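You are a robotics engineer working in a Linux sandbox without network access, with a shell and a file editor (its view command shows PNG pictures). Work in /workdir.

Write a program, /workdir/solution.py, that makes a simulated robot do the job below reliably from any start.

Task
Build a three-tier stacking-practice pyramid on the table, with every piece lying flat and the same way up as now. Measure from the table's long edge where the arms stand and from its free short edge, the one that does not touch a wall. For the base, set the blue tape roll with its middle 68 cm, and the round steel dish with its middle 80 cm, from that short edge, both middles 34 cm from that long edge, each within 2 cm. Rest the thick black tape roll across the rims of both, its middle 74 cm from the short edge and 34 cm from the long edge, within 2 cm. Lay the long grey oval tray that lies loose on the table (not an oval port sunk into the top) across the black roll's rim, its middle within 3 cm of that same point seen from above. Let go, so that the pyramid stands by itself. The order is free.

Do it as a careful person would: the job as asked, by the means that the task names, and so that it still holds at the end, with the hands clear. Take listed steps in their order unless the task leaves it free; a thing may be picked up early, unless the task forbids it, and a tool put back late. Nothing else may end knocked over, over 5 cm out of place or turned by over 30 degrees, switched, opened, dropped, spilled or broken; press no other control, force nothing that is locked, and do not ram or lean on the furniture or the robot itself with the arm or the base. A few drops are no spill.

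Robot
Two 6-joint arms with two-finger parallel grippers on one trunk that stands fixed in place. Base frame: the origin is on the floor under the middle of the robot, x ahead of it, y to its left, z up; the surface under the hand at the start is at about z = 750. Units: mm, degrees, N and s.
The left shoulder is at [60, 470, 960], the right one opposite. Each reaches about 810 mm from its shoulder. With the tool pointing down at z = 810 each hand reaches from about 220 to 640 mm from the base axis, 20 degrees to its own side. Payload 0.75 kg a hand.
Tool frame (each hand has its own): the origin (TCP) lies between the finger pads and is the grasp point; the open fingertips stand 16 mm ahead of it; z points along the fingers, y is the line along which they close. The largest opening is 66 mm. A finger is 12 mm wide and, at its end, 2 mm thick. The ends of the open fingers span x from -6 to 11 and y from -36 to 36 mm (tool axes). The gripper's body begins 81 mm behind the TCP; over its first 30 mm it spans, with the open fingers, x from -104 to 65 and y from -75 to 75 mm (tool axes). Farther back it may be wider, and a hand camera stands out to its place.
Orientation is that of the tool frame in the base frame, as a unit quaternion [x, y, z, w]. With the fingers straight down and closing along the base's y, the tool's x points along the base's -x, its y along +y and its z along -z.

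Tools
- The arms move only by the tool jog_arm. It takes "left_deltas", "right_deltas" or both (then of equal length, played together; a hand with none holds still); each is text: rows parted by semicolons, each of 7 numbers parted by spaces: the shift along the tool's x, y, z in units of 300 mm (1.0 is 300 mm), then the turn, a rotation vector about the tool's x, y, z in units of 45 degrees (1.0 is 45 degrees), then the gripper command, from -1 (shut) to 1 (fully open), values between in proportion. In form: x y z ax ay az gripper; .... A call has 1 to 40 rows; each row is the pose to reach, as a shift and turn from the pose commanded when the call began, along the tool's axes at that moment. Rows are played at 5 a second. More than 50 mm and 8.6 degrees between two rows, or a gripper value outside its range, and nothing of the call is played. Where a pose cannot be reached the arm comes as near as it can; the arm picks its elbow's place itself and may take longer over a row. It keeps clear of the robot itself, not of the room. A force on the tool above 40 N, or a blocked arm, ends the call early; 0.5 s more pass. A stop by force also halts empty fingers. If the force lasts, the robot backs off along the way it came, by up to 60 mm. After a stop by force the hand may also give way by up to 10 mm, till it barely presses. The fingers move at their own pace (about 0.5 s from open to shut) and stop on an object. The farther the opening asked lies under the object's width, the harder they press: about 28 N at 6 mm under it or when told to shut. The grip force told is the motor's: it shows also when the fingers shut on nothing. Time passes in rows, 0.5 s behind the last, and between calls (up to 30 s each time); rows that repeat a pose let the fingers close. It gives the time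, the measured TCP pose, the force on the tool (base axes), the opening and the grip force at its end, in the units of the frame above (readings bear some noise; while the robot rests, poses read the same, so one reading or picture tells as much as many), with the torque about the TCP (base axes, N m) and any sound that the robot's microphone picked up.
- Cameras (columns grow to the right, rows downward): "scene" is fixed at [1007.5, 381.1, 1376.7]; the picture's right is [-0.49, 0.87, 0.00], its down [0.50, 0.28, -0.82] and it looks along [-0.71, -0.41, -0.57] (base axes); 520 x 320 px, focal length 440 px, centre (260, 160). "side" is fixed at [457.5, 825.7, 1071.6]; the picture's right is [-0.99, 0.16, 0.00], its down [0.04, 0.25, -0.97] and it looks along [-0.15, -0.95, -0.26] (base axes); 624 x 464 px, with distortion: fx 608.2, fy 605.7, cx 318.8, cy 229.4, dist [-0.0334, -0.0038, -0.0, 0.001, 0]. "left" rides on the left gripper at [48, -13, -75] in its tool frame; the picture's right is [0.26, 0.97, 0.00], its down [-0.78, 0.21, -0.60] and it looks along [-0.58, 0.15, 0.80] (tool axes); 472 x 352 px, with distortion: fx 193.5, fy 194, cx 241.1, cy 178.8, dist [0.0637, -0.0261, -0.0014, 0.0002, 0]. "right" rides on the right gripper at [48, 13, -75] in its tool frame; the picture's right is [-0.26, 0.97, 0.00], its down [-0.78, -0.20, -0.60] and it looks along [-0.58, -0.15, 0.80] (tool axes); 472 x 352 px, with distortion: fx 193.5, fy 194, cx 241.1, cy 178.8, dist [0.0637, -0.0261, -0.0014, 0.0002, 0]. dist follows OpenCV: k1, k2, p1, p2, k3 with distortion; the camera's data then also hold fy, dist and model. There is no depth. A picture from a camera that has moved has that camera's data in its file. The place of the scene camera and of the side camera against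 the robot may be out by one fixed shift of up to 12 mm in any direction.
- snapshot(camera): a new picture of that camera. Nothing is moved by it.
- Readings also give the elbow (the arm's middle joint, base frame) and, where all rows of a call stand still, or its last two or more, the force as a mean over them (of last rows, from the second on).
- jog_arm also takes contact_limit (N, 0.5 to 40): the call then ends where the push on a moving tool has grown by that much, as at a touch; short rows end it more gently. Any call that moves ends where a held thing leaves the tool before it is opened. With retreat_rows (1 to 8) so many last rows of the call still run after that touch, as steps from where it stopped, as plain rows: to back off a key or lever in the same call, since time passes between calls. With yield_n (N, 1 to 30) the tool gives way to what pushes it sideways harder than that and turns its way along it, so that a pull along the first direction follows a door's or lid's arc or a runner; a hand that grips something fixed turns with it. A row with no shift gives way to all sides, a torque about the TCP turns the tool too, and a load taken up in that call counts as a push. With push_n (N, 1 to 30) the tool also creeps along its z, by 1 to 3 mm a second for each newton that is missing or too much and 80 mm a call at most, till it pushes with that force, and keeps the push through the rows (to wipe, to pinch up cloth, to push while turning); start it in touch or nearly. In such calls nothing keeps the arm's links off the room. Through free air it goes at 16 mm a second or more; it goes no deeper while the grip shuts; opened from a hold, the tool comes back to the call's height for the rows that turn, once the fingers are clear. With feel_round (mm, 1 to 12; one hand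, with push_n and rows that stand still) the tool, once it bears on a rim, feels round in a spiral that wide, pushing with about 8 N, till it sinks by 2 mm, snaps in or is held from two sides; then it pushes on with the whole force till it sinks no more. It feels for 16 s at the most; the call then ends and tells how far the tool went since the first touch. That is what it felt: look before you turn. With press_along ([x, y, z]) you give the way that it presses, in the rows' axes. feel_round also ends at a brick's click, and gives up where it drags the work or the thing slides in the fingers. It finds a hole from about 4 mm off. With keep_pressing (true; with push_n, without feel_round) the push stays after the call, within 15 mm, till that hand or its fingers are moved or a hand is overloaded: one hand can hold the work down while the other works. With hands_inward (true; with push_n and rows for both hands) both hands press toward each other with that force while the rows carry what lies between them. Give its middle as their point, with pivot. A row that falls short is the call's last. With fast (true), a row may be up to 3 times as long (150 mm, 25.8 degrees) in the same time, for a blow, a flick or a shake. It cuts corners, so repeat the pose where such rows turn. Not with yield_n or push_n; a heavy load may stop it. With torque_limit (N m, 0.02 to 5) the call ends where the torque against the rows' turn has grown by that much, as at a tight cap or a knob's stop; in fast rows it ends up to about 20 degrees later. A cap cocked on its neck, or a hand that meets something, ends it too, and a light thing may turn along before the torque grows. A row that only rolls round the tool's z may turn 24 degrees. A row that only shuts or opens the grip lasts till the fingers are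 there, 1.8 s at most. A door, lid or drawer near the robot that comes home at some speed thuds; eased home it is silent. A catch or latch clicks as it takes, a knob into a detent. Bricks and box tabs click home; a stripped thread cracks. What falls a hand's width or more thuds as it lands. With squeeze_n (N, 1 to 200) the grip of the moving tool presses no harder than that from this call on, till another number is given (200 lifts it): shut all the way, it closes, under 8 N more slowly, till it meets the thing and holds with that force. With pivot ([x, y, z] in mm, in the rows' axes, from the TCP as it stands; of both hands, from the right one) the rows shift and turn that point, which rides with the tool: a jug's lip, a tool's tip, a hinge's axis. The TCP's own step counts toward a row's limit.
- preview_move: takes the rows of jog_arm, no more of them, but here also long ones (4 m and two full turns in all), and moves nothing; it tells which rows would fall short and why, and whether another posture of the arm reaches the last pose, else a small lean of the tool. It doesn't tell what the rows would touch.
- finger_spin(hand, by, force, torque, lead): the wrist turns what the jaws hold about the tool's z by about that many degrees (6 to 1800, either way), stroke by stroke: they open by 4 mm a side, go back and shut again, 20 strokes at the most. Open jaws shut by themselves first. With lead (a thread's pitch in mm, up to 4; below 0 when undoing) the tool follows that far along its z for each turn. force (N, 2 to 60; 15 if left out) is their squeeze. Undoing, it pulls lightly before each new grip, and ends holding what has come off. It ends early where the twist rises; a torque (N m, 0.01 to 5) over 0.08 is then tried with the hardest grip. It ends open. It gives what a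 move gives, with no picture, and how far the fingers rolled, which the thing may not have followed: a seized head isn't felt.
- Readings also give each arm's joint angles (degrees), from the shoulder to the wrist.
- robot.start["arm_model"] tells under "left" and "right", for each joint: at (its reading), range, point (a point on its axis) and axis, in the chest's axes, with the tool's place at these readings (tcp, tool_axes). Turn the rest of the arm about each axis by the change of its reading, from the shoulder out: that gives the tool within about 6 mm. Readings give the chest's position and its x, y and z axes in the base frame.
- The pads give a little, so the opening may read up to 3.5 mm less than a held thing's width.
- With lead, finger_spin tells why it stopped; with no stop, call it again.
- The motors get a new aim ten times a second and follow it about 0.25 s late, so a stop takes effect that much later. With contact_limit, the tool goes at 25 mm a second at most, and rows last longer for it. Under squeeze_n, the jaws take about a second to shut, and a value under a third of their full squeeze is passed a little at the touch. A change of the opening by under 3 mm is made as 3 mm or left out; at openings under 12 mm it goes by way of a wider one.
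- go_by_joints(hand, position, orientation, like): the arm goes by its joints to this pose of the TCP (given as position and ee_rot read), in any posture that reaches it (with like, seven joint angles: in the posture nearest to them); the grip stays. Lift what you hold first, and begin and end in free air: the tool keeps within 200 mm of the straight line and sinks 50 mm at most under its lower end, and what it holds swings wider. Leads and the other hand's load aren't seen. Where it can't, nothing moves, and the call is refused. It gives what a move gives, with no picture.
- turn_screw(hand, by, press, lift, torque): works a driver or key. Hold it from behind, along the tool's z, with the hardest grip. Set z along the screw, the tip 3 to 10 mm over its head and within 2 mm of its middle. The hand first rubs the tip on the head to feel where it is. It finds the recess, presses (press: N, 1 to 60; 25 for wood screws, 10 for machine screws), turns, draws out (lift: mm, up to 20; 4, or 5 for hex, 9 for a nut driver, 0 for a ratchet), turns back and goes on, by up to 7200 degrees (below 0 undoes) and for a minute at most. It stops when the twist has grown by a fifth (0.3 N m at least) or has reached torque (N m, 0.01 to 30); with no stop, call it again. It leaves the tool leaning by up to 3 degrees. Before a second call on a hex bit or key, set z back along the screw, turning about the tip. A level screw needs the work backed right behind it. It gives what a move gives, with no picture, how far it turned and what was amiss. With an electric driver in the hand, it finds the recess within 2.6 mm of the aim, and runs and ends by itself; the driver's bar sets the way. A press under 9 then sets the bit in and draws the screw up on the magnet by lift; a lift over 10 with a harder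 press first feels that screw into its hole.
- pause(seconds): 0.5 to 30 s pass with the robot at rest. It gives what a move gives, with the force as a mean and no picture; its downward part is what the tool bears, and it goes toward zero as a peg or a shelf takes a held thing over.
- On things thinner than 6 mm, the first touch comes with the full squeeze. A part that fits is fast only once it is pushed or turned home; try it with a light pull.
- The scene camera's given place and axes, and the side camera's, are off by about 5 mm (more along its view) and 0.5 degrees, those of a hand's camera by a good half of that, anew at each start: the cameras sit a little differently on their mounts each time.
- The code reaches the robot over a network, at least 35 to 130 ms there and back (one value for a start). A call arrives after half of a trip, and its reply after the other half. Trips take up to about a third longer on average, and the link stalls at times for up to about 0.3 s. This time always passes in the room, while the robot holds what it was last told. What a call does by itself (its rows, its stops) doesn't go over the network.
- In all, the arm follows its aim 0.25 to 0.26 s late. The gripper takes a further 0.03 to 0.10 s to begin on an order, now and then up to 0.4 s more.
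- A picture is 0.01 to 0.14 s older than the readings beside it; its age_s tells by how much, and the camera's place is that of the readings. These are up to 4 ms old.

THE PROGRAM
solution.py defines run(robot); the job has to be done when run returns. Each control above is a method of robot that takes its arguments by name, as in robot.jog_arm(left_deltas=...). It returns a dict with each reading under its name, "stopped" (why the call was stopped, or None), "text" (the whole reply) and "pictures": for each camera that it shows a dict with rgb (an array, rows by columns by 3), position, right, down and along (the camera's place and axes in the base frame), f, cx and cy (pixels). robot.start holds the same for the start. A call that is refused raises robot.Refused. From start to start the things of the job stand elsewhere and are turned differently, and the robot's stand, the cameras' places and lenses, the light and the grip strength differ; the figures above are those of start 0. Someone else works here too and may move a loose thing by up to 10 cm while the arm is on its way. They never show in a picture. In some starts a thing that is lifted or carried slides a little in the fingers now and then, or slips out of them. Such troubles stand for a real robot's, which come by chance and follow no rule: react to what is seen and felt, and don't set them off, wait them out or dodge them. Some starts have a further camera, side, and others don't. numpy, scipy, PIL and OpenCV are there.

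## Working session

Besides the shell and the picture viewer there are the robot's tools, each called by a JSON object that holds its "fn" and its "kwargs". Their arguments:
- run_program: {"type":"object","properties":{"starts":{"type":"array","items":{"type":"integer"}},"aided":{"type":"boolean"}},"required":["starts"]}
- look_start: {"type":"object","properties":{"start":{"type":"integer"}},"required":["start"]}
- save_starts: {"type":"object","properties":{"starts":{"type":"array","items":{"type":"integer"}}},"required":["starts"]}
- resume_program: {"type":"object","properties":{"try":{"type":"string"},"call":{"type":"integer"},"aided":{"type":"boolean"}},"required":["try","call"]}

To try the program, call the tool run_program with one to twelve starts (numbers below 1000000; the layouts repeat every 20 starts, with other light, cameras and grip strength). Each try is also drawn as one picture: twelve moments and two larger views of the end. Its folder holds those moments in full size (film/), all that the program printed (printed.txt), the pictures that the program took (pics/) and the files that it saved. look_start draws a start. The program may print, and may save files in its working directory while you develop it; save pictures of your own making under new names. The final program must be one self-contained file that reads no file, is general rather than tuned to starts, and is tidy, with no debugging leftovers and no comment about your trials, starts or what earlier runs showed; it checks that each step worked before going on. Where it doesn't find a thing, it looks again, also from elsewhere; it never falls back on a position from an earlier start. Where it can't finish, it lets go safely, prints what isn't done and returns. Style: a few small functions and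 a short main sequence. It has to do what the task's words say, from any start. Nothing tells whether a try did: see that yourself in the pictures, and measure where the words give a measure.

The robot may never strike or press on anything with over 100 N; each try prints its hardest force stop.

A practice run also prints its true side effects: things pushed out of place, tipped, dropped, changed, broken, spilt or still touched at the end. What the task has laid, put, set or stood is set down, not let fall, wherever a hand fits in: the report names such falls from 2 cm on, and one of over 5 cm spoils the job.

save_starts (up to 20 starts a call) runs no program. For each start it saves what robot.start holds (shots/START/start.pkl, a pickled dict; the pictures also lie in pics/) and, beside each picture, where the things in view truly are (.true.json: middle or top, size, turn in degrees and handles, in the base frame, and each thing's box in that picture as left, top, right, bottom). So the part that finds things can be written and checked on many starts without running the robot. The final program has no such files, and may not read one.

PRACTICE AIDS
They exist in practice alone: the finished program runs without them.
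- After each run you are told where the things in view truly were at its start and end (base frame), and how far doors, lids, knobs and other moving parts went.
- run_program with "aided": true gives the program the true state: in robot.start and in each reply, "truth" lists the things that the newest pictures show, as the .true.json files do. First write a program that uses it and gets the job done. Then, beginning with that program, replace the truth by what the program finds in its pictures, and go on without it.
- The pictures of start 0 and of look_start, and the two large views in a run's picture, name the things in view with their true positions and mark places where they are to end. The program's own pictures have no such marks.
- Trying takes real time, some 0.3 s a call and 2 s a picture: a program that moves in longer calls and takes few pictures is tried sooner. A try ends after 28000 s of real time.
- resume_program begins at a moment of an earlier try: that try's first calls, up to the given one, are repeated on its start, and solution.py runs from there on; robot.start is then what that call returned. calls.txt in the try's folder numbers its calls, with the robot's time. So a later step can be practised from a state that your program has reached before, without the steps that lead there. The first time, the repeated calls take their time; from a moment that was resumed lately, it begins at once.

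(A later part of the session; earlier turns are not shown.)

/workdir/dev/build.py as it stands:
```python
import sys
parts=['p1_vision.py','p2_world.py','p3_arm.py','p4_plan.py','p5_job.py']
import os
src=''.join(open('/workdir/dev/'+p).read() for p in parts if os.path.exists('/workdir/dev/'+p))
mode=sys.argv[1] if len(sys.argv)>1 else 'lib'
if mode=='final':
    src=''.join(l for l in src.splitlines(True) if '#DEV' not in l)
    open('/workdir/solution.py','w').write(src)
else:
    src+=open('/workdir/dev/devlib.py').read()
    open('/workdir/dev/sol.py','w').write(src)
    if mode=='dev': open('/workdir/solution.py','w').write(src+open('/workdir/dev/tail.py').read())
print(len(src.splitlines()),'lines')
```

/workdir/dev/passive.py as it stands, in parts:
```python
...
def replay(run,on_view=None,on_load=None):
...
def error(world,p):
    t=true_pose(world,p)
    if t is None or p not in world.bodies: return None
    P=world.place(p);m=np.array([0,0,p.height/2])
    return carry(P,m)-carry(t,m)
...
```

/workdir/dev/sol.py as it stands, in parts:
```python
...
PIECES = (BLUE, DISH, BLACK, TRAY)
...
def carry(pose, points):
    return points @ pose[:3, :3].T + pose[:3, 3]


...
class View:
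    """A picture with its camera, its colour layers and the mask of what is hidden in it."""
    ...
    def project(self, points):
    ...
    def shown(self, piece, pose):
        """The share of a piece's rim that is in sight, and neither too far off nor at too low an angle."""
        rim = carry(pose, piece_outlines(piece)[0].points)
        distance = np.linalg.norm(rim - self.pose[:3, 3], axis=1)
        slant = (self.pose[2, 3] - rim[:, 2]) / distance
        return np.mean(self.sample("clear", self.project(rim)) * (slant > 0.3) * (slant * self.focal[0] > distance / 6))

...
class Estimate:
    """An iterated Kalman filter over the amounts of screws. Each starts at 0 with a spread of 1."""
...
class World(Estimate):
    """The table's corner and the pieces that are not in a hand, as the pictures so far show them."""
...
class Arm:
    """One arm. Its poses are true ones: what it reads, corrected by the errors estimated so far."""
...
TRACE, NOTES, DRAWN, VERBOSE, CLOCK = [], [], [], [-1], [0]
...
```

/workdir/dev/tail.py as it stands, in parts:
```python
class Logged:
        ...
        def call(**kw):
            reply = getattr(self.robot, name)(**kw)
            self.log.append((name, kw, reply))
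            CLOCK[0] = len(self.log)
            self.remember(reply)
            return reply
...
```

```bash
cd /workdir/dev && cat p5_job.py devlib.py tail.py passive.py
```

```text
# ---------------------------------------------------------------- the job

def post(x, y, z, yaw, lean=0):
    """A pose to look from: the hand points down and leans toward the side that its camera faces."""
    return pose_of((x, y, z)) @ turn("z", yaw) @ turn("y", 180 - lean)


REST = {"left": post(340, 390, 1070, -80, 10), "right": post(340, -390, 1070, 80, 10)}
SITE_POSTS = {"left": [post(380, 120, 1020, -90), post(400, 160, 1020, -10, 10)],
              "right": [post(380, -120, 1020, 90), post(400, -160, 1020, 10, 10)]}
CORNER_POSTS = [post(350, 400, 1080, 0, -10), post(330, 560, 1050, 70, 10),
                post(310, 640, 1050, 130, 15), post(280, 660, 950, 130, 22)]
OVERHEAD_Z = TABLE_Z + 180


def look_from(arm, pose, within=40):
    arm.go(pose, within)
    return arm.world.study(arm.view())


def survey(world, left, right):
    """Find the pieces and the table's corner, from enough sides to learn the errors of both arms."""
    world.study(world.scene_view())
    for arm in (right, left):
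        for pose in (arm.pose(), *SITE_POSTS[arm.side], REST[arm.side]):
            look_from(arm, pose)
    for shift in ((0, 0, 0), (-50, -40, 0), (60, 50, 0)):
        for pose in CORNER_POSTS:
            look_from(left, pose_of(shift) @ pose)
        if world.find_corner():
            return left.go(REST["left"], 40)
    raise Mishap("the table's corner was not found")


def glances(world, arms):
    """Looks at the table from ever new places, each giving the pieces that it shows."""
    yield world.study(world.scene_view())
    for arm in arms:
        seen = set().union(*(look_from(arm, pose) for pose in SITE_POSTS[arm.side]))
        arm.go(REST[arm.side], 40)
        yield seen


def find_pieces(world, arms, seen):
    """Look until each piece has been seen: near its last place, then anywhere. One may be hidden under another."""
    covered = {piece: world.bodies[piece] for piece in world.bodies if world.lying_on(piece)}
    for _ in range(2):
        for found in glances(world, arms):
            seen = seen | found
            if len(seen) == len(PIECES):
                return
        note('missing', [piece.name for piece in set(PIECES) - seen])  #DEV
        world.bodies = {piece: world.bodies[piece] for piece in seen}
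    world.bodies = {**covered, **world.bodies}
    for piece in set(PIECES) - seen:
        if piece not in covered or not world.lying_on(piece):
            raise Mishap(f"the {piece.name} is not to be seen")


def overhead(tool):
    return backed(tool, max(40, (tool[2, 3] - OVERHEAD_Z) / tool[2, 2]))


def grasp(world, plan):
    """Close in on a piece's wall, looking again on the way, and pinch it."""
    piece, arm, grip, _ = plan
    planned = world.place(piece)

    def moved(limit):
        return (np.linalg.norm(difference(planned, world.place(piece)), axis=1) > (limit, 10)).any()

    for stand_off, within in ((overhead, 15), (lambda tool: backed(tool, piece.depth + 28), 8)):
        if piece not in look_from(arm, stand_off(world.place(piece) @ grip), within) or moved(15):
            raise Mishap(f"the {piece.name} is not where it was")
    planned = world.place(piece)
    arm.set_opening(piece.opening)
    short = arm.go(planned @ grip, 2.5)
    found = world.study(arm.view())
    note('at grasp', piece in found, *difference(world.place(piece) @ grip, arm.pose()))  #DEV
    if short > 7 or moved(10):
        raise Mishap(f"the fingers did not get round the {piece.name}")
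    arm.set_opening(0)
    note('shut', arm.read('opening'), *difference(world.place(piece) @ grip, arm.pose()), arm.read('wrist_force'))  #DEV
    if not arm.holds():
        raise Mishap(f"the fingers shut beside the {piece.name}")


def look_at_load(world, arm, piece, hold):
    """The pose of a held piece in the tool's frame. It may have turned and slid about the pinch since `hold`."""
    if not arm.holds():
        raise Mishap(f"the {piece.name} has slipped out")
    view, tool = arm.view(), arm.pose()
    pinch = tool @ pose_of([4, 0, 16 - piece.depth / 2])
    starts = [pinch @ turn("xy", angles) @ np.linalg.inv(pinch) @ tool @ hold for angles in product((0, -6, 6), repeat=2)]
    fits = [view.fit_piece(piece, start, freedoms(pinch, (6, 4, 2), (1.5, 1, 3))) for start in starts]
    pose, marks, share = max(fits, key=lambda fit: len(fit[1].points) - np.linalg.norm(difference(tool @ hold, fit[0])) / 3)
    LOADS.append((CLOCK[0], piece.name, tool, hold, pose, view.pose.copy(), arm.side, arm.read('opening'), world.colours[arm.side], TRUE.get(TRUE_NAME[piece]), world.pose(world.corner)))  #DEV
    note('load', '%.2f' % share, len(marks.points), *difference(tool @ hold, pose), 'tilt %.1f' % tilt(pose), arm.read('opening'), offset(world, piece, pose))  #DEV
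    if share > 0.55 and len(marks.points) > 14:
        hold = np.linalg.inv(tool) @ pose
    EVENTS.append((CLOCK[0], 'load', piece.name, arm.side, hold))  #DEV
    world.study(view.hiding([carry(tool @ hold, hull_points(piece, 4))]), but=piece)
    DRAWN.pop(); draw(world, view, (), [(piece, arm.pose() @ np.linalg.inv(tool) @ pose, (255, 255, 0))])  #DEV
    return hold


def carry_over(relief, plan, hold):
    """Bring the load above its target, no higher than the things on the way call for."""
    piece, arm, _, target = plan
    points = np.vstack([carry(hold, hull_points(piece, 12)), hand_points(20)])
    ends = [arm.pose(), target @ np.linalg.inv(hold)]
    heights = [(end @ hold)[2, 3] for end in ends]
    for height in np.arange(max(heights[0], heights[1] + 35), OVERHEAD_Z + 50, 8):
        start, end = (raised(end, height - now) for end, now in zip(ends, heights))
        way = np.array([arm.pose(joints) for joints in arm.route(arm.solve(start), arm.solve(end))])
        if relief.clearance(way, points).min() > 22:
            break
    note('carry at %.0f' % (height - TABLE_Z))  #DEV
    if height > heights[0] + 5:
        arm.go(start, 8)
    arm.go(end, 8)


def look_at_site(world, arm, piece, hold):
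    return world.study(world.scene_view().hiding([carry(arm.pose() @ hold, hull_points(piece, 4))]), but=piece)


def check_site(world, plan, hold):
    """Make sure that nothing at the target has been moved while the load was on its way."""
    piece, arm, _, target = plan
    nearby = {other: place for other, place in world.places().items() if overlap(piece, target, other, place, 0)}
    look_at_site(world, arm, piece, hold)
    for other, place in world.places().items():
        if other in nearby and np.linalg.norm(difference(nearby[other], place)[0]) > 12:
            raise Mishap(f"the {other.name} has moved")
        if other not in nearby and overlap(piece, target, other, place, -3):
            raise Mishap(f"the {other.name} is in the way")


def deliver(world, relief, plan, hold):
    """Carry the load to its target and lower it until it stands."""
    piece, arm, _, target = plan
    hold = look_at_load(world, arm, piece, hold)
    carry_over(relief, plan, hold)
    hold = look_at_load(world, arm, piece, hold)
    EVENTS.append((CLOCK[0] + 1, 'site', piece.name, arm.side, hold))  #DEV
    check_site(world, plan, hold)
    arm.go(raised(target, -1) @ np.linalg.inv(hold), 2.5)
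    EVENTS.append((CLOCK[0], 'put', piece.name, arm.side, np.linalg.inv(world.pose(world.corner)) @ target))  #DEV
    world.put(piece, target)


def transfer(world, plan):
    """Take a piece and set it down at its target or, failing that, where it was."""
    piece, arm, _, target = plan
    grasp(world, plan)
    relief, origin, tool = Relief(world, piece), world.place(piece), arm.pose()
    hold = np.linalg.inv(tool) @ origin
    EVENTS.append((CLOCK[0], 'take', piece.name, arm.side, hold))  #DEV
    del world.bodies[piece]
    try:
        arm.go(raised(tool, 42), 8)
        deliver(world, relief, plan, hold)
    except Mishap:
        if arm.holds():
            deliver(world, relief, plan._replace(target=origin), hold)
        raise


def withdraw(world, plan):
    """Let go, draw the fingers out, look at the result and go to rest. Gives the pieces seen."""
    arm = plan.arm
    arm.set_opening(max(arm.opening, plan.piece.opening))
    arm.go(backed(arm.pose(), plan.piece.depth + 30), 12)
    arm.opening = WIDE_OPEN
    seen = look_from(arm, overhead(arm.pose()))
    arm.go(REST[arm.side], 40)
    return seen


def build(world, arms):
    """Move piece after piece until the pictures show all of them in place."""
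    failed, seen = [], set()
    for _ in range(16):
        find_pieces(world, arms, seen)
        compare(world)  #DEV
        if all(in_place(world, piece) for piece in PIECES):
            return
        plan = next_plan(world, arms, failed)
        try:
            transfer(world, plan)
        except Mishap as mishap:
            print(f"Trying again: {mishap}.")
            failed.append(plan)
        seen = withdraw(world, plan)
    raise Mishap("too many attempts have failed")


def run(robot):
    world = World(robot)
    arms = world.arms
    try:
        survey(world, *arms)
        build(world, arms)
        print("The pyramid stands.")
    except (Mishap, robot.Refused) as mishap:
        undone = [piece.name for piece in PIECES if not (world.corner and piece in world.bodies and in_place(world, piece))]
        print(f"Stopped: {mishap}. Not in place: {', '.join(undone)}.")


LOADS, EVENTS = [], []
TRACE, NOTES, DRAWN, VERBOSE, CLOCK = [], [], [], [-1], [0]
np.set_printoptions(suppress=True, precision=1, linewidth=200)


def note(*args, level=0):
    text = '[%d] ' % CLOCK[0] + ' '.join(str(a) for a in args)
    NOTES.append(text)
    if level <= VERBOSE[0]:
        print(text)


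def draw(world, view, found, extra=()):
    view.pose = world.pose(view.camera)
    im = (255 * (view.rgb / 255.) ** .7).astype(np.uint8)
    m = view.layers['clear'] < .5
    im[m] = im[m] // 4 * 3 + np.array([0, 30, 0], np.uint8)
    items = [(p, P, (255, 0, 0) if p in found else (0, 255, 255)) for p, P in world.places().items()] + list(extra)
    for p, P, col in items:
        for u in view.project(carry(P, np.vstack([o.points for o in piece_outlines(p)]))):
            u = np.int32(np.round(u))
            if 0 <= u[0] < im.shape[1] and 0 <= u[1] < im.shape[0]:
                im[u[1], u[0]] = col
    cv2.putText(im, str(CLOCK[0]), (3, im.shape[0] - 5), 0, .6, (255, 255, 0), 1)
    DRAWN.append(im)


TRUE = {}
TRUE_NAME = {BLUE: 'masking tape', BLACK: 'duct tape', DISH: 'steel parts dish', TRAY: 'left cable port cover'}


def offset(world, p, P):
    if TRUE_NAME[p] in TRUE and 'left table side' in TRUE:
        top = TRUE['left table side']['top']
        c = carry(np.linalg.inv(world.pose(world.corner)) @ P, np.array([0, 0, p.height / 2]))
        return 'd%s' % np.round(c - (np.array(TRUE[TRUE_NAME[p]]['centre']) - [top[0] - 400, top[1] + 740, 750])).astype(int)
    return ''


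def compare(world):
    out = []
    for p, P in world.places().items():
        e = (np.linalg.inv(world.goal(p)) @ P)[:3, 3]
        s = '%s %s t%.0f' % (p.name[:5], np.round(e).astype(int), tilt(P))
        out.append(s + ' ' + offset(world, p, P))
    note('state', ' | '.join(out))


class Logged:
    def __init__(self, robot):
        self.robot, self.start, self.Refused, self.log = robot, robot.start, robot.Refused, []
        self.remember(robot.start)

    def remember(self, reply):
        for t in reply.get('truth') or ():
            TRUE[t['name']] = t

    def __getattr__(self, name):
        def call(**kw):
            reply = getattr(self.robot, name)(**kw)
            self.log.append((name, kw, reply))
            CLOCK[0] = len(self.log)
            self.remember(reply)
            return reply
        return call


_run = run


def run(robot):
    import pickle, time, traceback
    robot, t = Logged(robot), time.process_time()
    try:
        _run(robot)
    except Exception:
        traceback.print_exc()
        NOTES.append(traceback.format_exc())
    print('calls', len(robot.log), 'cpu %.0f' % (time.process_time() - t))
    pickle.dump((robot.start, robot.log), open('log.pkl', 'wb'))
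    pickle.dump((LOADS, EVENTS), open('loads.pkl', 'wb'))
    open('notes.txt', 'w').write('\n'.join(NOTES) + '\n')
    ims = [cv2.resize(im, (472, 352)) if im.shape[1] != 472 else im for im in DRAWN]
    ims += [0 * ims[0]] * (-len(ims) % 16)
    for k in range(0, len(ims), 16):
        cv2.imwrite('m%d.jpg' % (k // 16), np.vstack([np.hstack(ims[k + 4 * r:k + 4 * r + 4]) for r in range(4)])[..., ::-1])
"""Perception-only replay of logged runs, scored against the truth."""
import sys,pickle,glob,numpy as np,cv2
import sol
from sol import *
BY={p.name:p for p in PIECES}
class R: pass
def true_pose(world,p):
    T=sol.TRUE
    if TRUE_NAME[p] not in T or 'left table side' not in T or not world.corner: return None
    top=T['left table side']['top'];t=T[TRUE_NAME[p]]
    c=np.array(t['centre'])-[top[0]-400,top[1]+740,750+p.height/2]
    return world.pose(world.corner)@pose_of(c)@turn('z',t.get('turn',t.get('turned',0)) or 0)
def replay(run,on_view=None,on_load=None):
    start,log=pickle.load(open(run+'/log.pkl','rb'));loads,events=pickle.load(open(run+'/loads.pkl','rb'))
    sol.TRUE.clear();sol.DRAWN.clear();sol.NOTES.clear()
    def rem(r):
        for t in r.get('truth') or (): sol.TRUE[t['name']]=t
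    rem(start);robot=R();robot.start=start;world=World(robot);arms={a.side:a for a in world.arms}
    ev={}
    for e in events: ev.setdefault(e[0],[]).append(e)
    n=0;hold=None;moved=None
    for i,(name,kw,rep) in enumerate(log,1):
        sol.CLOCK[0]=i;rem(rep);here={e[1]:e for e in ev.get(i,())}
        if name=='jog_arm':
            a=arms['left' if 'left_deltas' in kw else 'right'];a.reading=rep
            a.opening=33*(1+float(kw[a.side+'_deltas'].split()[-1]))
        else:
            robot.snapshot=lambda camera:rep;cam=kw['camera'];n+=1;but=None
            if 'load' in here:
                but=BY[here['load'][2]];a=arms[cam];hold0=hold
                found=set();st=world.study
                def spy(*a_,**k): 
                    f=st(*a_,**k);found.update(f);return f
                world.study=spy;hold=look_at_load(world,a,but,hold);del world.study;kind='load'
                if on_load: on_load(world,a,but,hold0,hold)
            elif 'site' in here:
                but=BY[here['site'][2]];a=arms[here['site'][3]];kind='site'
                found=look_at_site(world,a,but,hold)
            elif cam=='scene': found=world.study(world.scene_view());kind='scene'
            else: found=world.study(arms[cam].view());kind='survey' if n<=13 else 'hand'
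            if n==13: world.find_corner()
            if on_view: on_view(world,i,kind,found,but)
        if 'take' in here:
            p=BY[here['take'][2]];a=arms[here['take'][3]]
            hold=np.linalg.inv(a.pose())@world.place(p) if p in world.bodies else here['take'][4];world.bodies.pop(p,None)
        if 'put' in here:
            world.put(BY[here['put'][2]],world.pose(world.corner)@here['put'][4])
    return world
def error(world,p):
    t=true_pose(world,p)
    if t is None or p not in world.bodies: return None
    P=world.place(p);m=np.array([0,0,p.height/2])
    return carry(P,m)-carry(t,m)
if __name__=='__main__':
    from multiprocessing import Pool
    def one(run):
        out=[];stats=[];last={}
        def on_view(world,i,kind,found,but):
            for p in PIECES:
                e=error(world,p)
                if e is None or p is but: continue
                stats.append((kind,p.name,p in found,bool(world.lying_on(p))))
                if p in found and (np.linalg.norm(e)>11 or tilt(world.place(p))>5): out.append('   [%d] %s %s err %s tilt %.0f'%(i,kind,p.name,np.round(e),tilt(world.place(p))))
        def on_load(world,a,p,h0,h):
            stats.append(('dz',p.name,float((carry(a.pose()@h,np.array([0,0,p.height/2]))-carry(true_pose(world,p),np.array([0,0,p.height/2])))[2]),h is h0))
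        w=replay(run,on_view,on_load)
        nb=[l for l in sol.NOTES if 'new body' in l][4:]
        head='%s end %s'%(run[-11:],' '.join(str(np.round(error(w,p)).astype(int)) if p in w.bodies else '-' for p in PIECES))
        return [head]+out+(['      '+l for l in nb] if '-v' in sys.argv else ['   new bodies %d'%len(nb)]),stats
    runs=[r for a in sys.argv[1:] if a[0]!='-' for r in sorted(glob.glob('/workdir/runs/'+a))]
    S=[]
    with Pool(2) as pool:
        for lines,st in pool.imap(one,runs): print('\n'.join(lines));S+=st
    for kind in ('hand','scene','site','load'):
        print(kind,' '.join('%s %d/%d cov %d/%d |'%(p.name[:5],*[f([s[2] for s in S if s[:2]==(kind,p.name) and s[3]==c]) for c in (False,True) for f in (sum,len)]) for p in PIECES))
    for p in PIECES:
        d=[s[2] for s in S if s[:2]==('dz',p.name)];print('dz',p.name,np.percentile(d,[0,10,50,90,100]),'kept',sum(s[3] for s in S if s[:2]==('dz',p.name)),'of',len(d))
```

```bash
cd /workdir/dev && python build.py lib && export OMP_NUM_THREADS=1 && time python passive.py '006_*' -v 2>&1 | tail -150; ls /workdir/runs; cat pick.py raw.py
```

```text
1051 lines
006_start10 end [-3 -4  1] [-4 -4 -1] [-4 -4  0] [-3 -5  0]
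      [13] new body black tape roll [247.4 135.7 748.4] tilt 3.9 ASKEW score 0.56 least 0.72 sur 5
006_start11 end [-2 -5  1] [-2 -4  0] [-2 -4 -1] [-3 -4  0]
   [32] hand blue tape roll err [ -6. -12.   1.] tilt 0
      [3] new body black tape roll [359.1 -24.3 749.9] tilt 0.2 flat score 0.81 least 0.72 sur 8
      [11] new body black tape roll [356.6  -1.  750. ] tilt 0.1 flat score 0.75 least 0.72 sur 6
      [11] new body steel dish [ 382.7 -236.7  749.9] tilt 0.2 flat score 0.67 least 0.72 sur 3
      [32] new body blue tape roll [353.1 244.1 750.3] tilt 0.4 flat score 0.76 least 0.72 sur 9
      [36] new body blue tape roll [364.9 267.5 750.1] tilt 0.2 flat score 1.00 least 0.72 sur 3
006_start12 end [-4 -3  1] [-1 -1 -1] [-6 -4  1] [-3 -4  0]
   [142] scene black tape roll err [-13.  10. -13.] tilt 0
   [144] hand black tape roll err [-1. -5. -6.] tilt 14
   [146] hand black tape roll err [-1. -4. -4.] tilt 14
   [149] hand black tape roll err [-1. -2. -1.] tilt 15
   [151] hand black tape roll err [-1. -2. -1.] tilt 14
   [154] hand black tape roll err [-1. -2. -1.] tilt 14
      [43] new body blue tape roll [334.3 188.6 750.4] tilt 0.1 flat score 1.00 least 0.72 sur 5
      [54] new body blue tape roll [394.2 184.  750.1] tilt 0.0 flat score 0.81 least 0.72 sur 3
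      [94] new body steel dish [ 372.8 -200.6  750.3] tilt 0.1 flat score 1.00 least 0.72 sur 5
      [140] new body steel dish [526.1 -55.4 750.3] tilt 0.3 flat score 0.83 least 0.72 sur 4
      [142] new body black tape roll [393.5  23.5 750. ] tilt 0.4 flat score 0.75 least 0.72 sur 19
      [144] new body black tape roll [409.5  12.5 758.5] tilt 13.9 ASKEW score 0.89 least 0.72 sur 10
006_start13 end [-2 -4  0] [-3 -4  1] [-1 -4 -1] [-3 -4  0]
      [13] new body oval tray [ 261.7 -168.8  750. ] tilt 0.0 flat score 0.89 least 0.72 sur 3
      [13] new body black tape roll [264.7  24.1 750. ] tilt 0.1 flat score 0.66 least 0.72 sur 4
      [136] new body oval tray [ 297.8 -170.8  750. ] tilt 0.1 flat score 1.00 least 0.72 sur 5
006_start14 end [-1 -3  0] [-2 -3  0] [-2 -3  0] [-1 -2  0]
/006_start7 end [-1 -6  1] [-3 -6  0] [-3 -6 -1] [-3 -7  0]
   [85] hand steel dish err [-8. 10. -0.] tilt 0
   [88] hand steel dish err [-10.   8.   1.] tilt 1
   [95] load blue tape roll err [-24.   8.   0.] tilt 1
   [103] hand blue tape roll err [-21.   2.   0.] tilt 2
   [103] hand steel dish err [-13.  -3.   0.] tilt 1
      [3] new body oval tray [ 317.1 -206.6  750. ] tilt 0.0 flat score 0.77 least 0.72 sur 2
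      [9] new body oval tray [ 287.5 -212.6  749.9] tilt 0.1 flat score 0.67 least 0.72 sur 9
      [42] new body blue tape roll [537.5  61.7 749.9] tilt 0.1 flat score 0.78 least 0.72 sur 3
      [83] new body steel dish [ 515.9 -172.   750.2] tilt 0.1 flat score 0.89 least 0.72 sur 11
      [85] new body steel dish [ 512.3 -166.9  750.5] tilt 0.2 flat score 0.64 least 0.72 sur 14
      [95] new body blue tape roll [555.2 182.4 749.9] tilt 1.3 flat score 0.91 least 0.72 sur 20
      [105] new body blue tape roll [576.3 170.2 750. ] tilt 0.1 flat score 0.96 least 0.72 sur 6
      [107] new body steel dish [411.  -17.  750.3] tilt 0.4 flat score 1.00 least 0.72 sur 5
/006_start8 end [ 1 -2  1] [ 2 -3  0] [ 3 -2 -2] [ 2 -2  1]
      [58] new body steel dish [ 536.6 -246.8  750.2] tilt 0.3 flat score 0.83 least 0.72 sur 8
/006_start9 end [-2 -6  1] [-2 -6 -1] [-3 -7 -1] [-1 -6  0]
      [79] new body steel dish [527.7 -10.9 750.4] tilt 0.3 flat score 1.00 least 0.99 sur 4
hand blue  89/143 cov 44/95 | steel 93/148 cov 28/90 | black 78/209 cov 21/28 | oval  100/237 cov 0/0 |
scene blue  37/37 cov 19/24 | steel 36/37 cov 21/24 | black 46/51 cov 9/10 | oval  61/61 cov 0/0 |
site blue  15/23 cov 8/14 | steel 16/18 cov 13/14 | black 28/35 cov 0/0 | oval  25/31 cov 0/0 |
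load blue  5/47 cov 6/28 | steel 0/37 cov 1/28 | black 6/70 cov 0/0 | oval  1/63 cov 0/0 |
dz blue tape roll [-2.2 -1.9 -0.7 -0.3 -0.2] kept 0 of 16
dz steel dish [-4.5 -2.6 -1.   4.3 17.1] kept 1 of 26
dz black tape roll [-7.5 -3.7 -1.   1.5  2.3] kept 0 of 21
dz oval tray [-5.6 -4.1 -1.5  1.7  4.9] kept 0 of 28
002_start0
003_start0
003_start15
003_start7
004_start0
005_start1
005_start2
005_start3
005_start4
005_start5
005_start6
006_start10
006_start11
006_start12
006_start13
006_start14
006_start7
006_start8
006_start9
import sys,cv2,glob,pickle,numpy as np
# usage: pick.py run:call ... (annotated pictures by call number)
ims=[]
for a in sys.argv[1:]:
    run,calls=a.split(':');T=[]
    for k in range(len(glob.glob(f'/workdir/runs/{run}/m*.jpg'))):
        m=cv2.imread(f'/workdir/runs/{run}/m{k}.jpg');T+=[m[352*r:352*r+352,472*c:472*c+472] for r in range(4) for c in range(4)]
    log=pickle.load(open(f'/workdir/runs/{run}/log.pkl','rb'))[1]
    snaps=[i+1 for i,l in enumerate(log) if l[0]=='snapshot']
    for c in calls.split(','):
        if '-' in c:
            lo,hi=map(int,c.split('-'));ims+=[T[k] for k,s in enumerate(snaps) if lo<=s<=hi]
        else: ims.append(T[snaps.index(int(c))])
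n=4 if len(ims)>6 else 3 if len(ims)>4 else 2;ims+=[0*T[0]]*(-len(ims)%n)
cv2.imwrite('/workdir/pics/a.png',np.vstack([np.hstack(ims[i:i+n]) for i in range(0,len(ims),n)]))
import sys,pickle,cv2,numpy as np
# usage: raw.py RUN call...   raw pictures of snapshot calls (1-based)
start,log=pickle.load(open(f'/workdir/runs/{sys.argv[1]}/log.pkl','rb'))
ims=[]
for c in sys.argv[2:]:
    n,kw,r=log[int(c)-1]
    im=list(r['pictures'].values())[0]['rgb']
    im=(255*(im/255.)**.7).astype(np.uint8)[...,::-1].copy()
    im=cv2.resize(im,(472,352))
    cv2.putText(im,c,(3,345),0,.6,(0,255,255),1)
    ims.append(im)
n=4 if len(ims)>6 else 3 if len(ims)>4 else 2;ims+=[0*ims[0]]*(-len(ims)%n)
cv2.imwrite('/workdir/pics/a.png',np.vstack([np.hstack(ims[i:i+n]) for i in range(0,len(ims),n)]))
real	0m43.301s
user	1m11.533s
sys	0m1.921s
```

```bash
cd /workdir/dev && cat > pv.py <<'EOF'
"""pv.py RUN lo-hi[,call..]: passive replay with per-view details and annotated pictures"""
import sys,numpy as np,cv2,sol,passive
from sol import *
run='/workdir/runs/'+sys.argv[1]
sel=set()
for c in sys.argv[2].split(','):
    lo,hi=(c.split('-')*2)[:2];sel|=set(range(int(lo),int(hi)+1))
ims=[];rec=[]
_acc=Estimate.accept
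def acc(self,view,body,marks,*a,**k):
    r=_acc(self,view,body,marks,*a,**k);rec.append('acc n%d s%.0f%s'%(len(marks.points),sol.TRACE[-1],'' if r else ' REJ'));return r
Estimate.accept=acc
_fp=View.fit_piece
inseek=[0]
def fp(self,piece,start,screws,*a,**k):
    r=_fp(self,piece,start,screws,*a,**k)
    if not inseek[0]:
        d=self.project(carry(r[0],np.array([[0,0,piece.height]])))-self.project(carry(start,np.array([[0,0,piece.height]])))
        rec.append('%s sh%.2f in%.2f px%.1f'%(piece.name[:5],r[2],self.shown(piece,r[0]),np.linalg.norm(d)))
    return r
View.fit_piece=fp
_sk=World.seek
def sk(self,view,piece,*a,**k):
    inseek[0]=1;r=_sk(self,view,piece,*a,**k);inseek[0]=0;rec.append('seek %s %s'%(piece.name[:5],r));return r
World.seek=sk
class Done(Exception): pass
def on_view(world,i,kind,found,but):
    if i in sel:
        print(i,kind,'; '.join(rec[-14:]))
        print('     ',' '.join('%s %s'%(p.name[:5],np.round(passive.error(world,p)).astype(int)) for p in PIECES if passive.error(world,p) is not None), '| L',world.amounts[world.arms[0].errors[6:]]*Arm.JOINT_ERRORS,'R',world.amounts[world.arms[1].errors[6:]]*Arm.JOINT_ERRORS)
        ims.append(cv2.resize(sol.DRAWN[-1],(472,352))[...,::-1])
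    rec.clear()
    if i>=max(sel): raise Done
try: passive.replay(run,on_view)
except Done: pass
ims=ims[:16]
n=4 if len(ims)>6 else 3 if len(ims)>4 else 2;ims+=[0*ims[0]]*(-len(ims)%n)
cv2.imwrite('/workdir/pics/a.png',np.vstack([np.hstack(ims[i:i+n]) for i in range(0,len(ims),n)]))
EOF
export OMP_NUM_THREADS=1; python pv.py 006_start7 1-20
```

```text
1 scene acc n86 s3; seek oval  True; acc n88 s5; seek black True; acc n66 s6; seek steel True; acc n105 s5; seek blue  True
       | L [0. 0. 0. 0. 0. 0.] R [0. 0. 0. 0. 0. 0.]
3 survey acc n68 s3; oval  sh0.00 in0.51 px0.0; acc n64 s2; seek oval  True; steel sh0.64 in1.00 px6.1; acc n42 s24; seek steel False; blue  sh0.29 in0.33 px1.0; seek blue  False
       | L [0. 0. 0. 0. 0. 0.] R [ 1.7 -0.5  0.3 -2.8  0.1  3.6]
5 survey oval  sh0.19 in0.42 px3.9; seek oval  False; black sh0.33 in0.51 px2.8; seek black False; steel sh0.53 in1.00 px7.1; seek steel False; blue  sh1.00 in1.00 px7.9; acc n120 s26
       | L [0. 0. 0. 0. 0. 0.] R [ 1.1 -0.8  0.3 -1.1  0.1  1.1]
7 survey steel sh0.68 in1.00 px2.2; acc n45 s14; seek steel False; blue  sh0.97 in0.76 px6.2; acc n92 s23
       | L [0. 0. 0. 0. 0. 0.] R [ 0.8 -1.  -0.  -0.5  0.5  2. ]
9 survey oval  sh0.00 in0.76 px0.0; acc n56 s9; seek oval  True; black sh0.35 in0.42 px5.4; seek black False; steel sh0.90 in1.00 px5.2; acc n54 s25; blue  sh0.95 in0.34 px3.9; acc n114 s55 REJ; seek blue  False
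       | L [0. 0. 0. 0. 0. 0.] R [ 0.4 -0.7  0.1  1.5  0.5  1.6]
11 survey acc n67 s2; black sh0.59 in0.43 px18.6; acc n30 s2; seek black False; blue  sh0.98 in0.71 px4.9; acc n80 s11
       | L [ 0.7 -0.1 -0.1  0.6 -0.7 -1.5] R [ 0.5 -0.6  0.   1.5  0.5  1.6]
13 survey oval  sh1.00 in0.84 px5.4; acc n67 s17; black sh0.93 in0.82 px3.6; acc n92 s14; steel sh1.00 in1.00 px2.6; acc n66 s21; blue  sh0.95 in1.00 px0.5; acc n114 s5
       | L [ 0.8 -0.2 -0.   0.9 -0.6 -0.5] R [ 1.3 -0.8  0.8  1.3  0.7  3.3]
15 survey steel sh1.00 in0.27 px0.2; acc n15 s2; blue  sh0.96 in0.93 px0.8; acc n109 s7
       | L [ 0.7 -0.2  0.   0.9 -0.6 -0.7] R [ 1.3 -0.8  0.8  1.3  0.7  3.3]
17 survey black sh0.95 in0.63 px0.7; acc n74 s6; blue  sh0.98 in1.00 px0.1; acc n118 s6
       | L [ 0.7 -0.2 -0.   0.8 -0.8 -0.8] R [ 1.3 -0.8  0.8  1.3  0.7  3.4]
19 survey black sh0.96 in0.39 px2.1; acc n46 s5; blue  sh0.94 in0.28 px0.1; acc n17 s4
       | L [ 0.6 -0.2 -0.1  0.8 -0.8 -1. ] R [ 1.3 -0.8  0.8  1.2  0.7  3.4]
```

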